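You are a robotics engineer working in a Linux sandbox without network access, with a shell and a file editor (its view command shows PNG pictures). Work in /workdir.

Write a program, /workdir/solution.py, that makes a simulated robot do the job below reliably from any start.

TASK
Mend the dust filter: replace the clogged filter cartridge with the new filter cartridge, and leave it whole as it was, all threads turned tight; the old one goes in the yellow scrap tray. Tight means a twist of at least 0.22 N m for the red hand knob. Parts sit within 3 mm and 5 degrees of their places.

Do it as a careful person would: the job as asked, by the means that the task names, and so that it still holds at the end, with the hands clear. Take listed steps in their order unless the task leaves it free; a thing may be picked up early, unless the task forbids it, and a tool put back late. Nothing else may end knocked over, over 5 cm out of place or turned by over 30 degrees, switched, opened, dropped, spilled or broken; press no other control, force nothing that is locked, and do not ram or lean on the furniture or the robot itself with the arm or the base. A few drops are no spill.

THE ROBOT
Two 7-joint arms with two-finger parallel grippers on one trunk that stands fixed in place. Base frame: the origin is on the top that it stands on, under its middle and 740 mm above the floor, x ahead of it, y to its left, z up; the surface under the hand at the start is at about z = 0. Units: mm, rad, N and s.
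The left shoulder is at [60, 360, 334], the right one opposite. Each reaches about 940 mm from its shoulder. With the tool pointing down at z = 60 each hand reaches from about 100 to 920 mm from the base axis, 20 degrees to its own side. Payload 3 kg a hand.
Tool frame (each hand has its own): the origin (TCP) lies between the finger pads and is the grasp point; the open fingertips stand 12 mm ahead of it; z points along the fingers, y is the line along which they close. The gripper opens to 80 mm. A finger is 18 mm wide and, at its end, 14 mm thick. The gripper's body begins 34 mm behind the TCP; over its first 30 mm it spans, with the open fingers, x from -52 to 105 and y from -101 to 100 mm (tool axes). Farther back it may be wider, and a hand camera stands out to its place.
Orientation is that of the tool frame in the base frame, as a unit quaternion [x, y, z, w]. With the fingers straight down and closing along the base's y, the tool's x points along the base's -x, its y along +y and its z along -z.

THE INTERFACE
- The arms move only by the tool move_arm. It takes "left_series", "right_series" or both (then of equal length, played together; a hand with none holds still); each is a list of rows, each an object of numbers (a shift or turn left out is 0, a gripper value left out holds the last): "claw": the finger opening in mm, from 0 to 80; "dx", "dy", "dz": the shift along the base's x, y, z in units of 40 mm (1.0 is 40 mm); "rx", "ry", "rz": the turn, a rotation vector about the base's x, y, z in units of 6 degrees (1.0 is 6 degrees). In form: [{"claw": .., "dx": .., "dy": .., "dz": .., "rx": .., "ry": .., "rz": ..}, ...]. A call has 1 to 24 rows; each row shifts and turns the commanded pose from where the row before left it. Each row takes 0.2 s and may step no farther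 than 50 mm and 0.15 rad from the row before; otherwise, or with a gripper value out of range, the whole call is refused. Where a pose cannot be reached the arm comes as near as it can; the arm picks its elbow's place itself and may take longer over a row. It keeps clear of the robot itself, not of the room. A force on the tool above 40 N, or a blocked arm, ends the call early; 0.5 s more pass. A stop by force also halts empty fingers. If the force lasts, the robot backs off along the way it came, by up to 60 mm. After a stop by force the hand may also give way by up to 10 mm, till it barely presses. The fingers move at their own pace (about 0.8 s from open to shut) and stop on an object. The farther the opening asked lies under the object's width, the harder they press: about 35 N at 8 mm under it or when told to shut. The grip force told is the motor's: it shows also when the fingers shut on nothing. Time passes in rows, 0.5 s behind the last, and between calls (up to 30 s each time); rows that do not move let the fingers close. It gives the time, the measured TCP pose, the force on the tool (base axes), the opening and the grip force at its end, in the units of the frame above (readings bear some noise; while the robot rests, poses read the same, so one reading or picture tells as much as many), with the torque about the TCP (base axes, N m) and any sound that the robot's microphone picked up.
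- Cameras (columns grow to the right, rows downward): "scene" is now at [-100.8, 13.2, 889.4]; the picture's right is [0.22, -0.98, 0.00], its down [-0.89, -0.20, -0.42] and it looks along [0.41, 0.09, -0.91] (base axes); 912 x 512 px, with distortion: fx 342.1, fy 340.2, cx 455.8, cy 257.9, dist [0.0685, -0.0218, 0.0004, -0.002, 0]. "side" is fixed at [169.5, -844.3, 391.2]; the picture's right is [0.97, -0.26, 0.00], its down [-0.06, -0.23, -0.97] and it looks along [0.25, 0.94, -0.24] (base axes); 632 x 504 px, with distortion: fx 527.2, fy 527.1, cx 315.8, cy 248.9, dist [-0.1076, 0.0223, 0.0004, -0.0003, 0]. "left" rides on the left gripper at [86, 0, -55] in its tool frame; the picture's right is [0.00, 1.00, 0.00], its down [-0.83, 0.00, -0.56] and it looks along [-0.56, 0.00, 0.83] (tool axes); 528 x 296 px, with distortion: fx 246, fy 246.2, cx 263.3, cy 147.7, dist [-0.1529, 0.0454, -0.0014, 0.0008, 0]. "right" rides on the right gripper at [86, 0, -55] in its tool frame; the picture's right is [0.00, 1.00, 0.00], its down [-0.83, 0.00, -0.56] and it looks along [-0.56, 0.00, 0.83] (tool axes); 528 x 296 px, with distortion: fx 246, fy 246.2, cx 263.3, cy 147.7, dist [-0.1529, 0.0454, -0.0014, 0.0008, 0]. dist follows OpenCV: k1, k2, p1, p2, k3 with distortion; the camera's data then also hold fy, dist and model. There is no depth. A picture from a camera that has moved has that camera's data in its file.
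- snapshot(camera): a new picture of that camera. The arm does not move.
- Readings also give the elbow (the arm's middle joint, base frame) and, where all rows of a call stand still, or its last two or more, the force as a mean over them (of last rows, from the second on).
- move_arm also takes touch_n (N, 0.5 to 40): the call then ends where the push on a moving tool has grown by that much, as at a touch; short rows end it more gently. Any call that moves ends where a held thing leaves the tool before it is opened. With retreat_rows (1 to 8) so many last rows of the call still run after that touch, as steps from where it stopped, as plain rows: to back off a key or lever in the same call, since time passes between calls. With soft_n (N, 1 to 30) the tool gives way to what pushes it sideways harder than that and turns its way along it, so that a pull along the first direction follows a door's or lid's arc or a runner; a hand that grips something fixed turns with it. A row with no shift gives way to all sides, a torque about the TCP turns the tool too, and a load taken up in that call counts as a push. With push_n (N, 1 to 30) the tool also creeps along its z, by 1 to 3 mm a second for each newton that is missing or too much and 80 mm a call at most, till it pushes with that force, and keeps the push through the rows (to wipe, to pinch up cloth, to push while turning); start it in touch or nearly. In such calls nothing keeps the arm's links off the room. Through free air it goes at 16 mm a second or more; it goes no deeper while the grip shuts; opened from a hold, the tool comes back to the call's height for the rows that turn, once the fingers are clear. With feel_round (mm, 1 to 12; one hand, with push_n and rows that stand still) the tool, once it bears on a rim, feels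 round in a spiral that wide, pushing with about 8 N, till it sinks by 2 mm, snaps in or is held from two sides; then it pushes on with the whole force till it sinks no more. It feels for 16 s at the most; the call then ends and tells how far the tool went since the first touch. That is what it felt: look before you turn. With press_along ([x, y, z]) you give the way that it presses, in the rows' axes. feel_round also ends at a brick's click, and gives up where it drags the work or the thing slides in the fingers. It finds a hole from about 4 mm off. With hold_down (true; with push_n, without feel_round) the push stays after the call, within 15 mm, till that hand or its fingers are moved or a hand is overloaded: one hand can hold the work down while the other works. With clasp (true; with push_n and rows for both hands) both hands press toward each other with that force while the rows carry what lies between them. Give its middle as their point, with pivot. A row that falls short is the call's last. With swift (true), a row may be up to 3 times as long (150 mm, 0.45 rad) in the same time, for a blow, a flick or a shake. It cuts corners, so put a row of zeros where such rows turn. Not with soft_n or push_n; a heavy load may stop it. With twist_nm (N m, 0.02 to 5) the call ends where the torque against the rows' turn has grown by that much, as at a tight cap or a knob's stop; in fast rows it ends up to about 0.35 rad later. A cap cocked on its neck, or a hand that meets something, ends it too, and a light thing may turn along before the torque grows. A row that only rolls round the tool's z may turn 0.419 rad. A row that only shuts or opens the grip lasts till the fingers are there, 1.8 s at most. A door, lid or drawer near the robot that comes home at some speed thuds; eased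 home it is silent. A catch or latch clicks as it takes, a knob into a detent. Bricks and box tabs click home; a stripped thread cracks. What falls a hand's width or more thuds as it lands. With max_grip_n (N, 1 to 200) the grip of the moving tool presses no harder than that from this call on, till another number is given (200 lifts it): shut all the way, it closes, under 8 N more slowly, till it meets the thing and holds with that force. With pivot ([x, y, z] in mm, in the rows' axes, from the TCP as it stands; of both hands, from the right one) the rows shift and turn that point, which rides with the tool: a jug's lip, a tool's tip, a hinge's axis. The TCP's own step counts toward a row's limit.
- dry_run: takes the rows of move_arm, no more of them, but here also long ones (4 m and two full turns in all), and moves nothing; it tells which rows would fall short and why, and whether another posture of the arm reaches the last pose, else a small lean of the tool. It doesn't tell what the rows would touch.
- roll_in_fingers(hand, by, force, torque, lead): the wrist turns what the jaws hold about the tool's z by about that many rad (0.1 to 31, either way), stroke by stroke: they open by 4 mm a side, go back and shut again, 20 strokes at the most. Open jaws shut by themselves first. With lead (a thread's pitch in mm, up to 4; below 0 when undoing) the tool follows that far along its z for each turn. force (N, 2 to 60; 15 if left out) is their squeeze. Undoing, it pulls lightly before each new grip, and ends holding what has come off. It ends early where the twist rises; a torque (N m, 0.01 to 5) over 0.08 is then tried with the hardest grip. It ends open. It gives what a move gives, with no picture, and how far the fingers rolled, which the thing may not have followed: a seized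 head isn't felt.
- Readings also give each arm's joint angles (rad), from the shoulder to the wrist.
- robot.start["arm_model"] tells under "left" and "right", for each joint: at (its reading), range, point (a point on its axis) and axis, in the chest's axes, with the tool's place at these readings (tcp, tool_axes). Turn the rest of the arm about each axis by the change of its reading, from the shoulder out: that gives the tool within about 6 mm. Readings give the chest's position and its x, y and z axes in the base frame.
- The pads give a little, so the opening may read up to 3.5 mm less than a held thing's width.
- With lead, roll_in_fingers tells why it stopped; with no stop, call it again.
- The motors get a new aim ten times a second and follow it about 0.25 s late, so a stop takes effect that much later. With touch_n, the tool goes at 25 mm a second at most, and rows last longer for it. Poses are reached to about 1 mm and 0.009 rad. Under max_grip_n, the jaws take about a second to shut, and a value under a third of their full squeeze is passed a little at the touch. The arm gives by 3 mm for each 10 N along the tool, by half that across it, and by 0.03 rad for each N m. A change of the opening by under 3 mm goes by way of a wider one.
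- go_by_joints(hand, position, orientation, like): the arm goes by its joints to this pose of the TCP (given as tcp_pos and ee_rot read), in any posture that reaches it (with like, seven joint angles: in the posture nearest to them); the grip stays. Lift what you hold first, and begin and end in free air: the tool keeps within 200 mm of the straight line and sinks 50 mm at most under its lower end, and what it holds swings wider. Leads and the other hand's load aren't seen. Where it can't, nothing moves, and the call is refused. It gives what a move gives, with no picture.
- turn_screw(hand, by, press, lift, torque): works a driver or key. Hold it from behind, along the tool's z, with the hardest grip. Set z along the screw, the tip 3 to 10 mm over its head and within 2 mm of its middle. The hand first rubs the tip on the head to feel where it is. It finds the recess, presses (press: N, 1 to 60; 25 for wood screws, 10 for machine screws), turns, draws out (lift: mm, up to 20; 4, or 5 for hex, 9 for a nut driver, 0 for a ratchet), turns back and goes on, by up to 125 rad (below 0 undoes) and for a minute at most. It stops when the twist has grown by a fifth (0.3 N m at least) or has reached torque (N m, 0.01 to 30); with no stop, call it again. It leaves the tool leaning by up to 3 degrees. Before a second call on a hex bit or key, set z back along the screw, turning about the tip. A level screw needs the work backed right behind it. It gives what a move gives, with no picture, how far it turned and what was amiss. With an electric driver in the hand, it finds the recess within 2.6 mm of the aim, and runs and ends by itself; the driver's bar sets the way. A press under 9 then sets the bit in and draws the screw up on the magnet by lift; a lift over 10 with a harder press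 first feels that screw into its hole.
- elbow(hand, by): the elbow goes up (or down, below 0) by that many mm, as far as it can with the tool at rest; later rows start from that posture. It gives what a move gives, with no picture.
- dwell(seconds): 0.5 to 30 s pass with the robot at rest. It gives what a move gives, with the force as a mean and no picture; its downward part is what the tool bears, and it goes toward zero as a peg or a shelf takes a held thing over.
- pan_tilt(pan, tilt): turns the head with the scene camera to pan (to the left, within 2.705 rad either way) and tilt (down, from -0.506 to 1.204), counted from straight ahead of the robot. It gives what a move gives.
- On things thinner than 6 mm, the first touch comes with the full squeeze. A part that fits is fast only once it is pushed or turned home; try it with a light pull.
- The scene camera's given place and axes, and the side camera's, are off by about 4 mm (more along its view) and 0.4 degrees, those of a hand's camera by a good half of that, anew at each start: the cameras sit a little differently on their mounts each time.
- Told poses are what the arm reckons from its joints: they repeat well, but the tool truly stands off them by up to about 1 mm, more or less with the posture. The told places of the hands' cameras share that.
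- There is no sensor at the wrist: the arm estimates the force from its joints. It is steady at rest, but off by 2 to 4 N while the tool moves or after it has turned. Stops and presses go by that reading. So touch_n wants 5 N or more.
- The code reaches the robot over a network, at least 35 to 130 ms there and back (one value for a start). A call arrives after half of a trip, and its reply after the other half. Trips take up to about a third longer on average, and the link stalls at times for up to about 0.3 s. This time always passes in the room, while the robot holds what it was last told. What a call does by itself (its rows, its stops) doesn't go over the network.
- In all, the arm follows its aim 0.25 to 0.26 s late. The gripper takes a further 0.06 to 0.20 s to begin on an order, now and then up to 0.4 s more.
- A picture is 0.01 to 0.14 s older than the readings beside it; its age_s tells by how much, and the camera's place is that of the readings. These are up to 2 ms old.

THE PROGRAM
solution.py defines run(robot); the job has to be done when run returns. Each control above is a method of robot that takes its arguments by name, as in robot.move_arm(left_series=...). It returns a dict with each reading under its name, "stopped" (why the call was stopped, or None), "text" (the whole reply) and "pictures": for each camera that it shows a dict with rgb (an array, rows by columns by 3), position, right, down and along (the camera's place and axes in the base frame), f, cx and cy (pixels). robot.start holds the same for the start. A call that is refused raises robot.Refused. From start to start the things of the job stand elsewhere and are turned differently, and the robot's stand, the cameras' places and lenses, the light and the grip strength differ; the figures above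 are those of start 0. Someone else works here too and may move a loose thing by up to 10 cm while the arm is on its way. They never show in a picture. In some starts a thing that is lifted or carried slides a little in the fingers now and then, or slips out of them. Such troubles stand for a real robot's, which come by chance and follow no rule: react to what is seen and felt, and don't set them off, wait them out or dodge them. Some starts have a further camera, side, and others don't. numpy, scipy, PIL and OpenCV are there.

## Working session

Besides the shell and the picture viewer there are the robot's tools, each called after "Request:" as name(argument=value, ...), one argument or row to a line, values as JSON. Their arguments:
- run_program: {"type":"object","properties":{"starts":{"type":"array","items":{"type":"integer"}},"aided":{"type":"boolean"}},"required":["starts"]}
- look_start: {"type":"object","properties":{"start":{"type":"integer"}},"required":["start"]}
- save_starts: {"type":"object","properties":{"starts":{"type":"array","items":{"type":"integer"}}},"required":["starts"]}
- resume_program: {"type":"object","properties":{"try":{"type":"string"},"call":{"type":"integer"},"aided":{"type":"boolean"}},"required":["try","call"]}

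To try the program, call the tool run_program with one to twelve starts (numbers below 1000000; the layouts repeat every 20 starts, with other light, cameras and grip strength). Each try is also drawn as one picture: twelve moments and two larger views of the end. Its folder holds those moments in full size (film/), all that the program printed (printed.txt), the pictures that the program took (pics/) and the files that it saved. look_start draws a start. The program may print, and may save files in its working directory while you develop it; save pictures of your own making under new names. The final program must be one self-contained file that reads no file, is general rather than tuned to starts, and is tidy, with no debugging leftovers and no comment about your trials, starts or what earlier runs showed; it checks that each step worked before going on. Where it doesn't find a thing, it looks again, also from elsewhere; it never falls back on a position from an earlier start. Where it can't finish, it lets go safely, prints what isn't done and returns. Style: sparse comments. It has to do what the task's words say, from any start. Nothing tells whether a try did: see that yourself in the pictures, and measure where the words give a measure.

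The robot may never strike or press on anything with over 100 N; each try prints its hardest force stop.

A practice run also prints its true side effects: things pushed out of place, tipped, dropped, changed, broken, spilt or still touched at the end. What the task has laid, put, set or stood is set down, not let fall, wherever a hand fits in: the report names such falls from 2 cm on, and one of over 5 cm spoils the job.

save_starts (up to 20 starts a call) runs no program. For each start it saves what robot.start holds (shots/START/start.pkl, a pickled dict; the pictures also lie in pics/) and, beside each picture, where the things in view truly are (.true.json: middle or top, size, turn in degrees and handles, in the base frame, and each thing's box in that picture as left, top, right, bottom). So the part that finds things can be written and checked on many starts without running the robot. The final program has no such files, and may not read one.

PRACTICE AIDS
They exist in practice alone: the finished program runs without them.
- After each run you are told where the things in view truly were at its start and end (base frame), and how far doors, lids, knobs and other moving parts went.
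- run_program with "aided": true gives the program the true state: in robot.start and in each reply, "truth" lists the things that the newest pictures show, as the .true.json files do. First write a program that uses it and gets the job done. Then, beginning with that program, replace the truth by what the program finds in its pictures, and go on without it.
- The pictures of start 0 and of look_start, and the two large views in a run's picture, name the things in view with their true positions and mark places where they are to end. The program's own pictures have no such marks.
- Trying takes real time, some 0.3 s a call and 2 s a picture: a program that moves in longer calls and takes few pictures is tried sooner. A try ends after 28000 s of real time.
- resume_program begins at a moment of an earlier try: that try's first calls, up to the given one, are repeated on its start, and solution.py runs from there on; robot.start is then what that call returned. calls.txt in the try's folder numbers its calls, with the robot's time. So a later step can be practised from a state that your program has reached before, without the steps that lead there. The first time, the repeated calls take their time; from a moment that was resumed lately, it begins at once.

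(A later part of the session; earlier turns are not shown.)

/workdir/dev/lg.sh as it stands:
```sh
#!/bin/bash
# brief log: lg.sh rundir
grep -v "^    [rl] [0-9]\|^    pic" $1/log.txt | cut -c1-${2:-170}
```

Request:
run_program(
  starts=[2,3,6,7,9,10,13,14,16,18],
  aided=true,
)

```text
start 2: the program ran to its end; ended at 564 s after 318 calls; force stops 0; side effects: none; picture: runs/035_start2/film.png
truly, at the start (base frame, mm): new filter cartridge middle [199.0, -266.0, 38.0], turned 57.0 degrees; filter bowl middle [227.0, -38.0, 94.0], turned -90.0 degrees; red hand knob middle [227.0, -39.0, 160.0], turned -90.0 degrees; clogged filter cartridge middle [227.0, -38.0, 78.0], turned -90.0 degrees; tray top [282.0, 290.0, 4.0], turned -51.0 degrees; leaflet middle [487.0, -158.0, 133.0], turned -87.0 degrees
truly, at the end (base frame, mm): new filter cartridge middle [227.0, -38.0, 78.0], turned 57.0 degrees; filter bowl middle [227.0, -38.0, 94.0], turned -89.0 degrees; red hand knob middle [84.0, 26.0, 17.0], turned 26.0 degrees; clogged filter cartridge middle [285.0, 292.0, 42.0], turned -87.0 degrees; tray top [282.0, 290.0, 4.0], turned -51.0 degrees; yellow scrap tray middle [282.0, 290.0, 18.0], turned -51.0 degrees; leaflet middle [487.0, -158.0, 133.0], turned -87.0 degrees
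Trying again: the knob slipped out of the fingers (injected).
Trying again: the bowl slipped out of the fingers.
Trying again: the clogged cartridge slipped out of the fingers.
Trying again: no hand could take the knob where it was.
Trying again: the fingers missed the bowl.
Stopped: no hand gets at the knob. Not done: screw the knob on and tighten it; clear the hands.

start 3: the program ran to its end; ended at 590 s after 370 calls; force stops 1, the hardest at 40 N; side effects: none; picture: runs/035_start3/film.png
truly, at the start (base frame, mm): new filter cartridge middle [193.0, -229.0, 38.0], turned 124.0 degrees; filter bowl middle [277.0, -88.0, 94.0], turned -90.0 degrees; red hand knob middle [277.0, -89.0, 160.0], turned -90.0 degrees; clogged filter cartridge middle [277.0, -88.0, 78.0], turned -90.0 degrees; tray top [139.0, 177.0, 4.0], turned -52.0 degrees; leaflet middle [531.0, -177.0, 133.0], turned -95.0 degrees
truly, at the end (base frame, mm): new filter cartridge middle [279.0, -87.0, 79.0], turned -167.0 degrees; filter bowl middle [294.0, -85.0, 120.0], turned -86.0 degrees; red hand knob middle [377.0, 153.0, 12.0], turned -156.0 degrees; clogged filter cartridge middle [141.0, 177.0, 42.0], turned 15.0 degrees; tray top [139.0, 177.0, 4.0], turned -52.0 degrees; leaflet middle [531.0, -177.0, 133.0], turned -95.0 degrees
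Trying again: the clogged cartridge slipped out of the fingers (injected).
Trying again: the new cartridge slipped out of the fingers (injected).
Trying again: the bowl is not as it was left.
Trying again: the bowl slipped out of the fingers (injected).
Trying again: the right hand did not get through.
Stopped: the bowl is not to be seen. Not done: put the bowl back; screw the knob on and tighten it; clear the hands.

start 6: the program ran to its end; ended at 1199 s after 744 calls; force stops 0; side effects: df nut is still touched; picture: runs/035_start6/film.png
truly, at the start (base frame, mm): new filter cartridge middle [243.0, -328.0, 38.0], turned -129.0 degrees; filter bowl middle [277.0, -38.0, 94.0], turned -90.0 degrees; red hand knob middle [277.0, -39.0, 160.0], turned -90.0 degrees; clogged filter cartridge middle [277.0, -38.0, 78.0], turned -90.0 degrees; tray top [292.0, 247.0, 4.0], turned -88.0 degrees; leaflet middle [552.0, -62.0, 133.0], turned -91.0 degrees
truly, at the end (base frame, mm): new filter cartridge middle [277.0, -39.0, 78.0], turned 30.0 degrees; filter bowl middle [157.0, 61.0, 54.0], turned -48.0 degrees; red hand knob middle [70.0, -21.0, 22.0], turned 34.0 degrees; clogged filter cartridge middle [291.0, 250.0, 42.0], turned 135.0 degrees; tray top [292.0, 250.0, 4.0], turned -88.0 degrees; yellow scrap tray middle [292.0, 250.0, 18.0], turned -88.0 degrees
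Trying again: the bowl slipped out of the fingers (injected).
Trying again: the clogged cartridge slipped out of the fingers (injected).
Trying again: the new cartridge slipped out of the fingers (injected).
Trying again: the knob slipped out of the fingers (injected).
Trying again: the knob does not stand upright yet.
Trying again: the knob slipped out of the fingers.
Trying again: the knob does not stand upright yet.
Trying again: the knob does not stand upright yet.
Trying again: the knob does not stand upright yet.
Trying again: the knob does not stand upright yet.
Trying again: the knob does not stand upright yet.
Trying again: the knob slipped out of the fingers.
Trying again: the left hand did not get through.
Stopped: no hand gets at the knob. Not done: screw the knob on and tighten it; clear the hands.

start 7: the program ran to its end; ended at 784 s after 465 calls; force stops 0; side effects: none; picture: runs/035_start7/film.png
truly, at the start (base frame, mm): new filter cartridge middle [314.0, -463.0, 38.0], turned -164.0 degrees; filter bowl middle [327.0, -88.0, 94.0], turned -90.0 degrees; red hand knob middle [327.0, -89.0, 160.0], turned -90.0 degrees; clogged filter cartridge middle [327.0, -88.0, 78.0], turned -90.0 degrees; tray top [238.0, 159.0, 4.0], turned -67.0 degrees; leaflet middle [596.0, -63.0, 133.0], turned -87.0 degrees
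truly, at the end (base frame, mm): new filter cartridge middle [327.0, -88.0, 78.0], turned -162.0 degrees; filter bowl middle [327.0, -88.0, 94.0], turned -104.0 degrees; red hand knob middle [327.0, -87.0, 160.0], turned 113.0 degrees; clogged filter cartridge middle [236.0, 168.0, 42.0], turned -139.0 degrees; tray top [236.0, 169.0, 4.0], turned -70.0 degrees
Trying again: the bowl slipped out of the fingers (injected).
Trying again: the clogged cartridge slipped out of the fingers (injected).
Trying again: the new cartridge slipped out of the fingers (injected).
Trying again: the bowl slipped out of the fingers (injected).
Trying again: no hand could take the bowl where it was.
Trying again: the bowl does not stand upright yet.
The knob is tight: it bore 0.48 N m.
The filter is mended.
784.1

start 9: the program ran to its end; ended at 1397 s after 823 calls; force stops 0; side effects: none; picture: runs/035_start9/film.png
truly, at the start (base frame, mm): new filter cartridge middle [337.0, -219.0, 38.0], turned -62.0 degrees; filter bowl middle [327.0, 12.0, 94.0], turned -90.0 degrees; red hand knob middle [327.0, 11.0, 160.0], turned -90.0 degrees; clogged filter cartridge middle [327.0, 12.0, 78.0], turned -90.0 degrees; tray top [219.0, 235.0, 4.0], turned -128.0 degrees; leaflet middle [588.0, -43.0, 133.0], turned -98.0 degrees
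truly, at the end (base frame, mm): new filter cartridge middle [327.0, 12.0, 78.0], turned -62.0 degrees; filter bowl middle [327.0, 13.0, 94.0], turned -132.0 degrees; red hand knob middle [326.0, 12.0, 160.0], turned -165.0 degrees; clogged filter cartridge middle [213.0, 241.0, 42.0], turned -84.0 degrees; tray top [214.0, 243.0, 4.0], turned -131.0 degrees; yellow scrap tray middle [214.0, 243.0, 18.0], turned -131.0 degrees
Trying again: the clogged cartridge slipped out of the fingers (injected).
Trying again: no hand could take the clogged cartridge where it was.
Trying again: the bowl slipped out of the fingers (injected).
Trying again: no hand could take the bowl where it was.
Trying again: no hand could take the bowl where it was.
Trying again: no hand could take the bowl where it was.
Trying again: no hand could take the bowl where it was.
Trying again: no hand could take the bowl where it was.
Trying again: no hand could take the bowl where it was.
Trying again: no hand could take the bowl where it was.
Trying again: no hand could take the bowl where it was.
Trying again: no hand could take the bowl where it was.
Trying again: no hand could take the bowl where it was.
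Trying again: no hand could take the bowl where it was.
Trying again: no hand could take the bowl where it was.
Trying again: no hand could take the bowl where it was.
Trying again: the bowl slipped out of the fingers.
Trying again: the knob slipped out of the fingers (injected).
The knob is tight: it bore 0.57 N m.
The filter is mended.
1396.7

start 10: the program ran to its end; ended at 424 s after 248 calls; force stops 0; side effects: none; picture: runs/035_start10/film.png
truly, at the start (base frame, mm): new filter cartridge middle [97.0, -99.0, 38.0], turned 117.0 degrees; filter bowl middle [227.0, -38.0, 94.0], turned -90.0 degrees; red hand knob middle [227.0, -39.0, 160.0], turned -90.0 degrees; clogged filter cartridge middle [227.0, -38.0, 78.0], turned -90.0 degrees; tray top [296.0, 260.0, 4.0], turned -75.0 degrees; leaflet middle [495.0, -80.0, 133.0], turned -89.0 degrees; yellow scrap tray middle [296.0, 260.0, 18.0], turned -75.0 degrees
truly, at the end (base frame, mm): new filter cartridge middle [228.0, -38.0, 78.0], turned 117.0 degrees; filter bowl middle [16.0, 217.0, 40.0], turned -91.0 degrees; red hand knob middle [160.0, 234.0, 18.0], turned 33.0 degrees; clogged filter cartridge middle [295.0, 258.0, 42.0], turned 80.0 degrees; tray top [296.0, 261.0, 4.0], turned -75.0 degrees; yellow scrap tray middle [296.0, 261.0, 18.0], turned -75.0 degrees
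Trying again: the knob slipped out of the fingers (injected).
Trying again: the bowl slipped out of the fingers (injected).
Trying again: the clogged cartridge slipped out of the fingers (injected).
Stopped: no hand gets at the bowl. Not done: put the bowl back; screw the knob on and tighten it; clear the hands.

start 13: the program ran to its end; ended at 676 s after 377 calls; force stops 0; side effects: none; picture: runs/035_start13/film.png
truly, at the start (base frame, mm): new filter cartridge middle [265.0, -215.0, 38.0], turned 87.0 degrees; filter bowl middle [327.0, -88.0, 94.0], turned -90.0 degrees; red hand knob middle [327.0, -89.0, 160.0], turned -90.0 degrees; clogged filter cartridge middle [327.0, -88.0, 78.0], turned -90.0 degrees; tray top [232.0, 179.0, 4.0], turned -83.0 degrees; leaflet middle [614.0, -76.0, 133.0], turned -89.0 degrees
truly, at the end (base frame, mm): new filter cartridge middle [327.0, -88.0, 78.0], turned 97.0 degrees; filter bowl middle [41.0, -210.0, 39.0], turned 115.0 degrees; red hand knob middle [-22.0, -81.0, 16.0], turned 32.0 degrees; clogged filter cartridge middle [233.0, 178.0, 42.0], turned -110.0 degrees; tray top [232.0, 179.0, 4.0], turned -83.0 degrees
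Trying again: the knob slipped out of the fingers (injected).
Trying again: the bowl slipped out of the fingers (injected).
Trying again: the bowl slipped out of the fingers.
Trying again: no hand could take the bowl where it was.
Trying again: no hand could take the bowl where it was.
Trying again: the knob slipped out of the fingers (injected).
Trying again: the bowl slipped out of the fingers.
Stopped: no hand gets at the knob. Not done: screw the knob on and tighten it; clear the hands.

start 14: the program ran to its end; ended at 347 s after 199 calls; force stops 0; side effects: none; picture: runs/035_start14/film.png
truly, at the start (base frame, mm): new filter cartridge middle [129.0, -172.0, 38.0], turned -140.0 degrees; filter bowl middle [277.0, -88.0, 94.0], turned -90.0 degrees; red hand knob middle [277.0, -89.0, 160.0], turned -90.0 degrees; clogged filter cartridge middle [277.0, -88.0, 78.0], turned -90.0 degrees; tray top [134.0, 102.0, 4.0], turned -86.0 degrees; leaflet middle [549.0, -112.0, 133.0], turned -89.0 degrees
truly, at the end (base frame, mm): new filter cartridge middle [129.0, -172.0, 38.0], turned -140.0 degrees; filter bowl middle [327.0, -494.0, 40.0], turned 169.0 degrees; red hand knob middle [356.0, 182.0, 12.0], turned 88.0 degrees; clogged filter cartridge middle [134.0, 100.0, 42.0], turned -101.0 degrees; tray top [134.0, 102.0, 4.0], turned -86.0 degrees; yellow scrap tray middle [134.0, 102.0, 18.0], turned -86.0 degrees; leaflet middle [549.0, -112.0, 133.0], turned -89.0 degrees
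Trying again: the knob slipped out of the fingers (injected).
Trying again: the bowl slipped out of the fingers (injected).
Trying again: the left hand did not get through.
Trying again: the left hand did not get through.
Trying again: the left hand did not get through.
Trying again: the left hand did not get through.
Trying again: the left hand did not get through.
Trying again: the left hand did not get through.
Trying again: the left hand did not get through.
Trying again: the left hand did not get through.
Trying again: the left hand did not get through.
Trying again: the left hand did not get through.
Trying again: the left hand did not get through.
Trying again: the left hand did not get through.
Trying again: the left hand did not get through.
Trying again: the left hand did not get through.
Trying again: the left hand did not get through.
Trying again: the left hand did not get through.
Stopped: it went wrong too often. Not done: clear the way; fit the new cartridge; put the bowl back; screw the knob on and tighten it; clear the hands.

start 16: the program ran to its end; ended at 179 s after 101 calls; force stops 0; side effects: none; picture: runs/035_start16/film.png
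truly, at the start (base frame, mm): new filter cartridge middle [217.0, -249.0, 38.0], turned 114.0 degrees; filter bowl middle [327.0, 12.0, 94.0], turned -90.0 degrees; red hand knob middle [327.0, 11.0, 160.0], turned -90.0 degrees; clogged filter cartridge middle [327.0, 12.0, 78.0], turned -90.0 degrees; tray top [403.0, 328.0, 4.0], turned -63.0 degrees; leaflet middle [583.0, -77.0, 133.0], turned -98.0 degrees; yellow scrap tray middle [403.0, 328.0, 18.0], turned -63.0 degrees
truly, at the end (base frame, mm): new filter cartridge middle [217.0, -249.0, 38.0], turned 114.0 degrees; filter bowl middle [327.0, 12.0, 94.0], turned -90.0 degrees; red hand knob middle [-56.0, 78.0, 12.0], turned -92.0 degrees; clogged filter cartridge middle [327.0, 12.0, 78.0], turned -90.0 degrees; tray top [403.0, 328.0, 4.0], turned -63.0 degrees; yellow scrap tray middle [403.0, 328.0, 18.0], turned -63.0 degrees
Trying again: the knob slipped out of the fingers (injected).
Stopped: the knob is not to be seen. Not done: take the knob off; take the bowl off; put the clogged cartridge in the tray; clear the way; fit the new cartridge; put the bowl back; screw the knob on and tighten it; clear the hands.

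start 18: the program ran to its end; ended at 611 s after 354 calls; force stops 1, the hardest at 40 N; side effects: none; picture: runs/035_start18/film.png
truly, at the start (base frame, mm): new filter cartridge middle [230.0, -248.0, 38.0], turned -138.0 degrees; filter bowl middle [227.0, -38.0, 94.0], turned -90.0 degrees; red hand knob middle [227.0, -39.0, 160.0], turned -90.0 degrees; clogged filter cartridge middle [227.0, -38.0, 78.0], turned -90.0 degrees; tray top [267.0, 237.0, 4.0], turned -73.0 degrees; leaflet middle [503.0, -58.0, 133.0], turned -87.0 degrees
truly, at the end (base frame, mm): new filter cartridge middle [227.0, -38.0, 78.0], turned -25.0 degrees; filter bowl middle [4.0, 103.0, 53.0], turned 85.0 degrees; red hand knob middle [400.0, -207.0, 20.0], turned 0.0 degrees; clogged filter cartridge middle [267.0, 238.0, 42.0], turned -85.0 degrees; tray top [267.0, 237.0, 4.0], turned -73.0 degrees; yellow scrap tray middle [267.0, 237.0, 18.0], turned -73.0 degrees
Trying again: the knob slipped out of the fingers (injected).
Trying again: the bowl slipped out of the fingers (injected).
Trying again: the clogged cartridge slipped out of the fingers (injected).
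Trying again: no hand could take the clogged cartridge where it was.
Trying again: no hand could take the clogged cartridge where it was.
Trying again: the new cartridge slipped out of the fingers (injected).
Trying again: no hand could take the bowl where it was.
Stopped: no hand gets at the bowl. Not done: put the bowl back; screw the knob on and tighten it; clear the hands.
```

```bash
cd /workdir; grep -n -m3 -B9 "did not get through" runs/035_start14/log.txt | cut -c1-300 | head -40; echo ======; tail -32 runs/035_start6/log.txt | cut -c1-260
```

```text
199-    l 274.8 [244.1, 237.1, 64.1, 28.3, 46.0] e [0.7, 0.1, -0.3, 0.2, 0.0] F [1.2, 1.4, 1.9] T -0.46 g 63.0 q [0.2, 0.1, 0.1, 2.9, 0.7, 0.9, 0.1]   
200-    l 277.2 [243.8, 236.4, 16.7, 28.3, 46.0] e [0.4, -0.6, -0.3, 0.2, 0.0] F [-1.5, -0.6, 0.3] T 0.06 g 63.0 q [0.2, 0.3, 0.1, 2.8, 0.7, 0.8, 0.1] {'touch_n': 10}  
201-    l 278.0 [243.7, 236.4, 16.8, 28.3, 46.0] e [0.5, -0.9, -0.3, 0.2, 0.0] F [-1.8, -0.7, 0.4] T 0.06 g 63.0 q [0.2, 0.3, 0.1, 2.8, 0.7, 0.8, 0.1]   
202-    l 278.8 [243.1, 237.4, 16.7, 28.3, 46.0] e [0.0, -0.3, -0.6, 0.2, 0.0] F [-1.4, -1.2, 0.5] T 0.04 g 63.0 q [0.2, 0.3, 0.1, 2.8, 0.7, 0.8, 0.1]   
203-    l 280.4 [243.3, 237.4, 16.8, 28.3, 46.0] e [0.2, -0.3, -0.4, 0.2, 0.0] F [-1.1, -0.8, 0.6] T 0.07 g 41.2 q [0.2, 0.3, 0.1, 2.8, 0.7, 0.8, 0.1] {'max_grip_n': 200}  
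204-  parking knob 1.6 [378.0, 192.0, 25.0, -172.0, -22.0]
205-    l 285.7 [242.9, 237.4, 44.8, 28.3, 45.9] e [-0.2, -0.3, -0.1, 0.2, -0.1] F [-2.3, -0.6, -1.2] T 0.08 g 41.2 q [0.2, 0.2, 0.1, 2.8, 0.7, 0.9, 0.1]   
206-    l 291.1 [346.8, 200.3, 44.5, -126.7, -6.5] e [-30.9, 8.0, -0.4, 45.2, 15.5] F [-7.4, -2.6, -4.8] T 0.54 g 41.2 q [-0.4, 0.3, 0.7, 2.9, -0.5, 0.1, -1.4]   
207-    l 292.9 [368.3, 193.8, 44.8, -158.8, -17.4] e [-9.4, 1.5, -0.1, 13.1, 4.6] F [-8.5, -2.2, -3.0] T 0.24 g 41.2 q [-0.7, 0.5, 1.0, 2.7, -0.5, 0.5, -2.1]  stopped in row 7 (left hand): the arm was blocked (forearm on something outside); the comm ['the left forearm leant on something, up to 28 N
208:RETRY the left hand did not get through 269.7 292.9
209-    l 294.0 [368.3, 193.8, 44.8, -158.8, -17.4] e [0.0, 0.0, 0.0, 0.0, 0.0] F [-8.8, -2.5, -2.9] T 0.23 g 41.2 q [-0.7, 0.5, 1.0, 2.7, -0.5, 0.5, -2.1]   ['the left forearm leant on something, up to 14 N']
210-  parking knob 1.54 [378.0, 192.0, 25.0, -169.0, -17.0]
211-    l 295.4 [367.9, 193.2, 45.6, -158.8, -17.4] e [-0.4, -0.6, -14.2, 0.0, -0.0] F [-9.1, -1.9, -3.8] T 0.26 g 41.2 q [-0.8, 0.5, 1.0, 2.7, -0.5, 0.5, -2.1]  stopped in row 1 (left hand): the arm was blocked; the commanded pose is now the measured  ['the left forearm leant on something, up to 23
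212:RETRY the left hand did not get through 269.7 295.4
213-    l 296.5 [368.0, 193.1, 45.6, -158.8, -17.4] e [0.1, -0.1, 0.0, 0.0, 0.0] F [-9.6, -1.9, -3.8] T 0.25 g 41.2 q [-0.8, 0.5, 1.0, 2.7, -0.5, 0.5, -2.1]   ['the left forearm leant on something, up to 5 N']
214-  parking knob 1.54 [378.0, 192.0, 25.0, -169.0, -17.0]
215-    l 297.9 [366.8, 191.8, 47.0, -158.8, -17.4] e [-1.1, -1.4, -13.6, 0.0, 0.0] F [-8.4, -3.9, -3.7] T 0.27 g 41.2 q [-0.8, 0.5, 1.0, 2.7, -0.5, 0.5, -2.1]  stopped in row 1 (left hand): the arm was blocked (forearm on something outside); the comm ['the left forearm leant on something, up to 28 
216:RETRY the left hand did not get through 269.7 297.9
======
    pic 140 right inspect knob
    r 1151.9 [158.2, 53.8, 300.5, 36.2, 49.7] e [-0.6, -0.2, 0.5, -0.0, -0.3] F [-2.1, 1.9, -0.9] T 0.04 g 80.0 q [1.1, 0.1, 0.1, 2.0, 0.4, 1.8, 0.4]   
    r 1154.0 [124.0, -40.1, 299.8, -17.7, 24.9] e [0.0, 0.0, 0.0, 0.0, 0.0] F [1.2, 2.6, 1.7] T -0.04 g 80.0 q [1.1, -0.7, 0.0, 2.8, 0.5, 1.1, 1.2] {'swing': [-0.0, -0.0, 0.0, -0.0, 0.0, 0.0, -0.0]}  
    r 1155.5 [124.1, -40.5, 163.2, -17.7, 25.2] e [0.3, -0.2, 0.4, 0.1, 0.2] F [0.1, 2.8, 2.0] T 0.05 g 80.0 q [1.2, -0.3, 0.0, 2.9, 0.8, 0.7, 0.9]   
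    pic 141 right inspect knob
  stance knob [60.6, -20.2, 16.0] slant 44 spin 30 fit 0.45 ERR [-9.4, 0.8, -6.0] tilt 127 dspin -3
  askew knob [61.0, -19.6, 17.8] slant 46 spin 31 fit 0.46 ERR [-9.0, 1.4, -4.2] tilt 127 dspin -2
  drag knob -inf None
    r 1164.8 [123.5, -41.0, 300.5, -17.8, 24.9] e [-0.3, -0.7, 0.5, -0.0, -0.1] F [0.9, 1.0, 1.2] T -0.06 g 80.0 q [1.1, -0.7, 0.0, 2.8, 0.5, 1.1, 1.2]   
    r 1167.1 [285.4, -27.7, 299.9, 54.0, 29.8] e [0.0, 0.0, 0.0, 0.0, 0.0] F [-1.9, 2.7, -0.4] T 0.01 g 80.0 q [1.0, -0.1, -0.0, 2.2, 0.0, 1.5, 0.0] {'swing': [0.0, -0.0, -0.0, 0.0, -0.0, -0.0, 0.0]}  
    r 1168.5 [284.2, -27.8, 219.6, 54.0, 30.4] e [-0.7, 0.2, -0.1, 0.0, 0.4] F [-2.3, 2.6, 0.3] T 0.02 g 80.0 q [1.0, 0.0, -0.0, 2.3, 0.0, 1.3, 0.0]   
    pic 142 right approach bowl
  locate bowl [277.6, -38.1, 94.0] slant 0 spin 0 fit 0.45 ERR [0.6, 0.9, 0.0] tilt 0 dspin -24
  pinpoint bowl [277.7, -37.9, 94.0] slant 0 spin 0 fit 0.45 ERR [0.7, 1.1, 0.0] tilt 0 dspin -24
  loose bowl 1.01 right [278.0, -38.0, 148.0, 54.0, 30.0] 108 30
    r 1170.1 [277.5, -38.2, 219.5, 54.0, 30.2] e [-0.2, -0.3, -0.2, 0.0, 0.2] F [-0.8, 2.5, 0.5] T 0.0 g 62.0 q [1.0, 0.0, -0.0, 2.3, 0.0, 1.3, 0.0]   
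    r 1173.6 [276.8, -38.0, 148.0, 54.0, 30.3] e [-0.9, -0.1, 0.0, 0.0, 0.3] F [-1.8, -0.7, -1.6] T 0.22 g 62.0 q [1.0, 0.1, -0.0, 2.4, 0.0, 1.2, 0.0] {'touch_n': 10}  
    r 1174.4 [278.0, -38.7, 148.2, 54.0, 30.1] e [-0.2, -0.9, 0.2, 0.0, 0.1] F [-2.2, -0.8, -1.5] T 0.19 g 62.0 q [1.0, 0.1, -0.0, 2.4, 0.0, 1.2, 0.0]   
    r 1175.1 [277.8, -37.8, 148.0, 54.0, 30.3] e [-0.3, -0.4, 0.1, 0.0, 0.3] F [-1.7, -0.8, -0.9] T 0.11 g 62.0 q [1.0, 0.1, -0.0, 2.4, 0.0, 1.2, 0.0]   
    r 1176.8 [277.9, -37.8, 148.1, 54.0, 30.2] e [-0.2, -0.4, 0.2, 0.0, 0.2] F [-2.0, -0.6, -0.9] T 0.08 g 38.7 q [1.0, 0.1, -0.0, 2.4, 0.0, 1.2, 0.0] {'max_grip_n': 200}  
  parking bowl 2.13 [158.0, 62.0, 108.0, 54.0, 30.0]
    r 1179.5 [277.7, -38.0, 295.2, 54.0, 30.2] e [-0.4, -0.6, 0.2, 0.0, 0.2] F [-1.0, 0.1, -2.6] T -0.14 g 38.7 q [1.0, -0.1, 0.0, 2.2, 0.0, 1.5, 0.0]   
    r 1182.2 [156.4, 62.2, 143.3, 54.0, 30.2] e [-1.2, 0.3, 0.0, 0.0, 0.2] F [0.3, -0.8, -0.7] T -0.19 g 38.7 q [1.1, 0.2, 0.2, 2.2, 0.1, 1.2, 0.3]   
    r 1184.7 [157.1, 62.2, 108.1, 54.0, 30.2] e [-0.5, 0.3, 19.8, -0.0, 0.2] F [-1.8, 1.7, -0.1] T 0.1 g 38.7 q [1.1, 0.3, 0.2, 2.3, 0.1, 1.1, 0.3] {'touch_n': 8} stopped in row 3 (right hand): the force on the tool changed by as much as was asked; the  
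  down bowl -0.2
    r 1185.8 [157.1, 62.2, 108.1, 54.0, 30.2] e [0.0, 0.0, 0.0, 0.0, 0.0] F [-1.6, 1.3, -0.1] T 0.1 g 61.8 q [1.1, 0.3, 0.2, 2.3, 0.1, 1.1, 0.3]   
    r 1187.0 [156.6, 61.9, 153.0, 54.0, 30.2] e [-0.5, -0.3, -0.1, 0.0, 0.0] F [-0.3, -0.1, -2.3] T -0.04 g 61.8 q [1.1, 0.2, 0.2, 2.2, 0.1, 1.2, 0.3]   
  drag knob -inf None
    r 1193.2 [156.7, 61.9, 153.5, 54.0, 30.2] e [0.1, 0.0, 0.5, 0.0, 0.0] F [-0.4, -0.1, -2.4] T -0.05 g 79.7 q [1.1, 0.2, 0.2, 2.2, 0.1, 1.2, 0.3] {'max_grip_n': 200}  
    r 1195.3 [157.2, 61.7, 300.2, 54.0, 30.1] e [0.6, -0.2, 0.2, 0.0, -0.1] F [-1.0, 2.0, -1.2] T 0.05 g 79.7 q [1.0, -0.0, 0.2, 2.1, 0.2, 1.5, 0.3]   
    r 1197.9 [330.2, -380.5, 400.0, -0.1, 34.1] e [0.0, 0.0, 0.0, 0.0, 0.0] F [1.6, -0.5, 0.8] T -0.02 g 79.7 q [-0.1, -0.5, 0.0, 2.4, -0.0, 1.9, -0.0] {'swing': [0.0, 0.0, -0.0, -0.0, -0.0, -0.0, 0.0]}  
    r 1198.9 [329.5, -379.7, 399.8, 0.0, 34.1] e [-0.5, 0.3, -0.2, 0.0, 0.1] F [1.7, -0.8, 0.7] T 0.04 g 79.7 q [-0.1, -0.5, 0.0, 2.4, -0.0, 1.9, -0.0]   
```

```bash
cd /workdir && ls runs/035_start14/film; python3 - <<'EOF'
from PIL import Image
import glob
f=sorted(glob.glob('/workdir/runs/035_start14/film/*'))
g=sorted(glob.glob('/workdir/runs/035_start3/film/*'))
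a=[Image.open(x).convert('RGB').resize((640,360)) for x in (f[9],f[10],g[-2],g[-1])]
W=Image.new('RGB',(1280,720))
for i,x in enumerate(a): W.paste(x,(640*(i%2),360*(i//2)))
W.save('/workdir/v/x.png')
EOF
dev/lg.sh runs/035_start3 150 | grep -v "  plan\|pinpoint" | tail -32; grep -n "passed its limit" -B3 -A2 runs/035_start3/log.txt runs/035_start18/log.txt | cut -c18-270
```

```text
00_0s.png
01_19s.png
02_45s.png
03_65s.png
04_85s.png
05_112s.png
06_134s.png
07_172s.png
08_206s.png
09_243s.png
10_307s.png
11_347s.png
  sighted bowl [135.4, -70.9, 54.0] slant 0 spin 43 fit 0.44 ERR [-1.6, 0.1, 0.0] tilt 0 dspin -14
  stance bowl [136.7, -70.0, 54.0] slant 0 spin -14 fit 0.55 ERR [-0.3, 1.0, 0.0] tilt 0 dspin 0
  askew bowl [136.6, -69.5, 51.5] slant 0 spin 22 fit 0.58 ERR [-0.4, 1.5, -2.5] tilt 0 dspin -35
  locate bowl [136.5, -70.9, 54.0] slant 0 spin -15 fit 0.68 ERR [-0.5, 0.1, 0.0] tilt 0 dspin -1
  load bowl [136.4, -70.2, 54.0] slant 0 spin -15 fit 0.63 ERR [-0.6, 0.8, -0.0] tilt 0 dspin -1 [-0.2  0.6 -0.1]
INJECT drop bowl [277. -87. 295.  40.  30.] [277. -87.   0.]
RETRY the bowl slipped out of the fingers (injected) 416.8 383.8
  sighted bowl [541.8, 10.9, 40.0] slant 89 spin 93 fit 0.28 ERR [247.8, 96.9, -80.0] tilt 24 dspin 35
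  stance bowl [540.7, 23.5, 40.0] slant 89 spin 106 fit 0.05 ERR [246.7, 109.5, -80.0] tilt 24 dspin -23
  askew bowl [541.3, 21.1, 41.4] slant 83 spin 174 fit 0.06 ERR [247.3, 107.1, -78.6] tilt 24 dspin -27
  sighted bowl [105.6, 317.3, 53.0] slant 139 spin 113 fit 0.07 ERR [-188.4, 403.3, -67.0] tilt 24 dspin -16
  sighted bowl [9.6, 328.2, 40.0] slant 89 spin -68 fit 0.11 ERR [-284.4, 414.2, -80.0] tilt 24 dspin 17
  sighted bowl [278.6, -88.4, 94.0] slant 0 spin -1 fit 0.09 ERR [-15.4, -2.4, -26.0] tilt 24 dspin 12
  sighted bowl [330.4, -69.0, 53.0] slant 139 spin -129 fit 0.14 ERR [36.4, 17.0, -67.0] tilt 24 dspin 28
  stance bowl [349.2, -108.5, 40.0] slant 90 spin -70 fit 0.08 ERR [55.2, -22.5, -80.0] tilt 24 dspin 15
  askew bowl [348.5, -107.0, 35.2] slant 82 spin -11 fit 0.09 ERR [54.5, -21.0, -84.8] tilt 24 dspin 2
  sighted bowl [316.1, -50.2, 40.0] slant 90 spin 142 fit 0.18 ERR [22.1, 35.8, -80.0] tilt 24 dspin 12
RETRY the right hand did not get through 491.3 467.8
  sighted bowl [538.4, 10.5, 40.0] slant 90 spin 88 fit 0.30 ERR [244.4, 95.5, -79.5] tilt 24 dspin 30
  stance bowl [527.3, 20.8, 40.0] slant 90 spin 88 fit 0.06 ERR [233.3, 105.8, -79.5] tilt 24 dspin 30
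  askew bowl [527.4, 20.7, 38.9] slant 89 spin 148 fit 0.06 ERR [233.4, 105.7, -80.6] tilt 24 dspin 18
  sighted bowl [103.6, 318.3, 53.0] slant 138 spin 117 fit 0.07 ERR [-190.4, 403.3, -66.5] tilt 24 dspin -12
  sighted bowl [21.2, 307.8, 53.0] slant 139 spin 99 fit 0.09 ERR [-272.8, 392.8, -66.5] tilt 24 dspin -30
  sighted bowl [560.6, 25.3, 53.0] slant 139 spin -145 fit 0.10 ERR [266.6, 110.3, -66.5] tilt 24 dspin 12
  sighted bowl [325.3, -14.6, 53.0] slant 139 spin 120 fit 0.14 ERR [31.3, 70.4, -66.5] tilt 24 dspin -9
  stance bowl [344.2, -25.3, 53.0] slant 139 spin 111 fit 0.01 ERR [50.2, 59.7, -66.5] tilt 24 dspin -18
  askew bowl [346.9, -23.1, 50.6] slant 131 spin 130 fit 0.02 ERR [52.9, 61.9, -68.9] tilt 24 dspin 0
  sighted bowl [357.0, -86.3, 53.0] slant 139 spin -65 fit 0.12 ERR [63.0, -1.3, -66.5] tilt 24 dspin 20
  sighted bowl [570.8, 40.8, 53.0] slant 139 spin -140 fit 0.15 ERR [276.8, 125.8, -66.5] tilt 24 dspin 17
  stance bowl [554.3, 21.1, 53.0] slant 139 spin -98 fit 0.05 ERR [260.3, 106.1, -66.5] tilt 24 dspin -12
  askew bowl [558.0, 20.4, 44.1] slant 138 spin -111 fit 0.06 ERR [264.0, 105.4, -75.4] tilt 24 dspin -25
  sighted bowl [687.1, 38.0, 53.0] slant 139 spin -97 fit 0.08 ERR [393.1, 123.0, -66.5] tilt 24 dspin -11
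og.txt-399-  sighted bowl [316.1, -50.2, 40.0] slant 90 spin 142 fit 0.18 ERR [22.1, 35.8, -80.0] tilt 24 dspin 12
og.txt-400-    r 483.8 [329.8, -69.4, 299.6, -42.7, -0.2] e [-0.6, -0.4, -0.4, 0.2, -0.2] F [0.8, 3.1, 1.0] T 0.48 g 79.9 q [0.5, -0.4, 0.3, 2.6, 0.2, 1.0, 1.4]   
og.txt-401-    r 489.5 [316.0, -50.0, 299.7, 176.3, 0.1] e [0.0, 0.0, 0.0, 0.0, 0.0] F [-0.7, -5.5, 0.4] T 0.16 g 79.9 q [0.9, -0.4, -0.0, 2.6, -0.0, 1.0, -2.2] {'swing': [0.0, -0.0, -0.0, 0.0, -0.0, -0.0, 0.0]}  
og.txt:402:    r 491.3 [317.0, -50.8, 186.2, 176.3, 0.0] e [0.9, -0.6, 12.2, -0.1, 0.0] F [-3.1, -4.0, -0.4] T 0.0 g 79.9 q [0.9, -0.2, -0.0, 2.7, -0.0, 0.6, -2.2]  stopped in row 5 (right hand): the force on the tool passed its limit at 40 N (the readi
og.txt-403-RETRY the right hand did not get through 491.3 467.8
og.txt-404-    r 492.1 [317.0, -50.8, 186.4, 176.3, 0.0] e [0.0, 0.0, 0.2, 0.0, -0.0] F [-3.1, -4.6, -0.1] T -0.01 g 79.9 q [0.9, -0.2, -0.0, 2.7, -0.0, 0.6, -2.2] {'max_grip_n': 200}  

log.txt-209-    r 281.2 [382.2, 44.7, 151.4, -3.5, -16.0] e [0.6, 0.3, -0.1, -0.1, 0.0] F [1.8, 0.6, 0.1] T -0.04 g 0.0 q [0.9, 0.2, -0.0, 2.4, -0.5, 0.5, 1.4] {'max_grip_n': 200}  
log.txt-210-    r 282.6 [391.6, 44.2, 89.8, -3.5, -16.0] e [0.4, 0.3, -0.1, -0.1, 0.0] F [-0.3, -2.1, 1.5] T 0.18 g 0.0 q [1.0, 0.3, -0.1, 2.4, -0.7, 0.3, 1.6]   
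log.txt-211-    r 284.4 [391.7, 43.5, 68.4, -3.5, -16.0] e [0.5, -0.4, 12.5, -0.1, 0.0] F [0.9, 1.4, 0.3] T -0.01 g 0.0 q [1.0, 0.4, -0.1, 2.4, -0.7, 0.3, 1.6] {'touch_n': 7} stopped in row 2 (right hand): the force on the tool changed by as much as was
log.txt:212:    r 285.7 [382.9, 40.8, 68.2, -3.6, -16.2] e [29.0, 21.8, -0.2, -0.1, -0.2] F [1.1, 1.6, -0.8] T -0.12 g 0.0 q [1.0, 0.4, -0.1, 2.4, -0.7, 0.3, 1.6] {'push_n': 7, 'press_along': [0, 0, -1]} stopped in row 4 (right hand): the force on the t
log.txt-213-    r 287.5 [373.4, 41.4, 152.3, -3.7, -16.3] e [0.3, -0.0, 0.5, -0.1, -0.1] F [0.9, 1.0, -1.3] T -0.03 g 0.0 q [1.0, 0.2, -0.0, 2.4, -0.6, 0.4, 1.5]   
log.txt-214-RETRY no hand could take the clogged cartridge where it was 287.5 262.4
```

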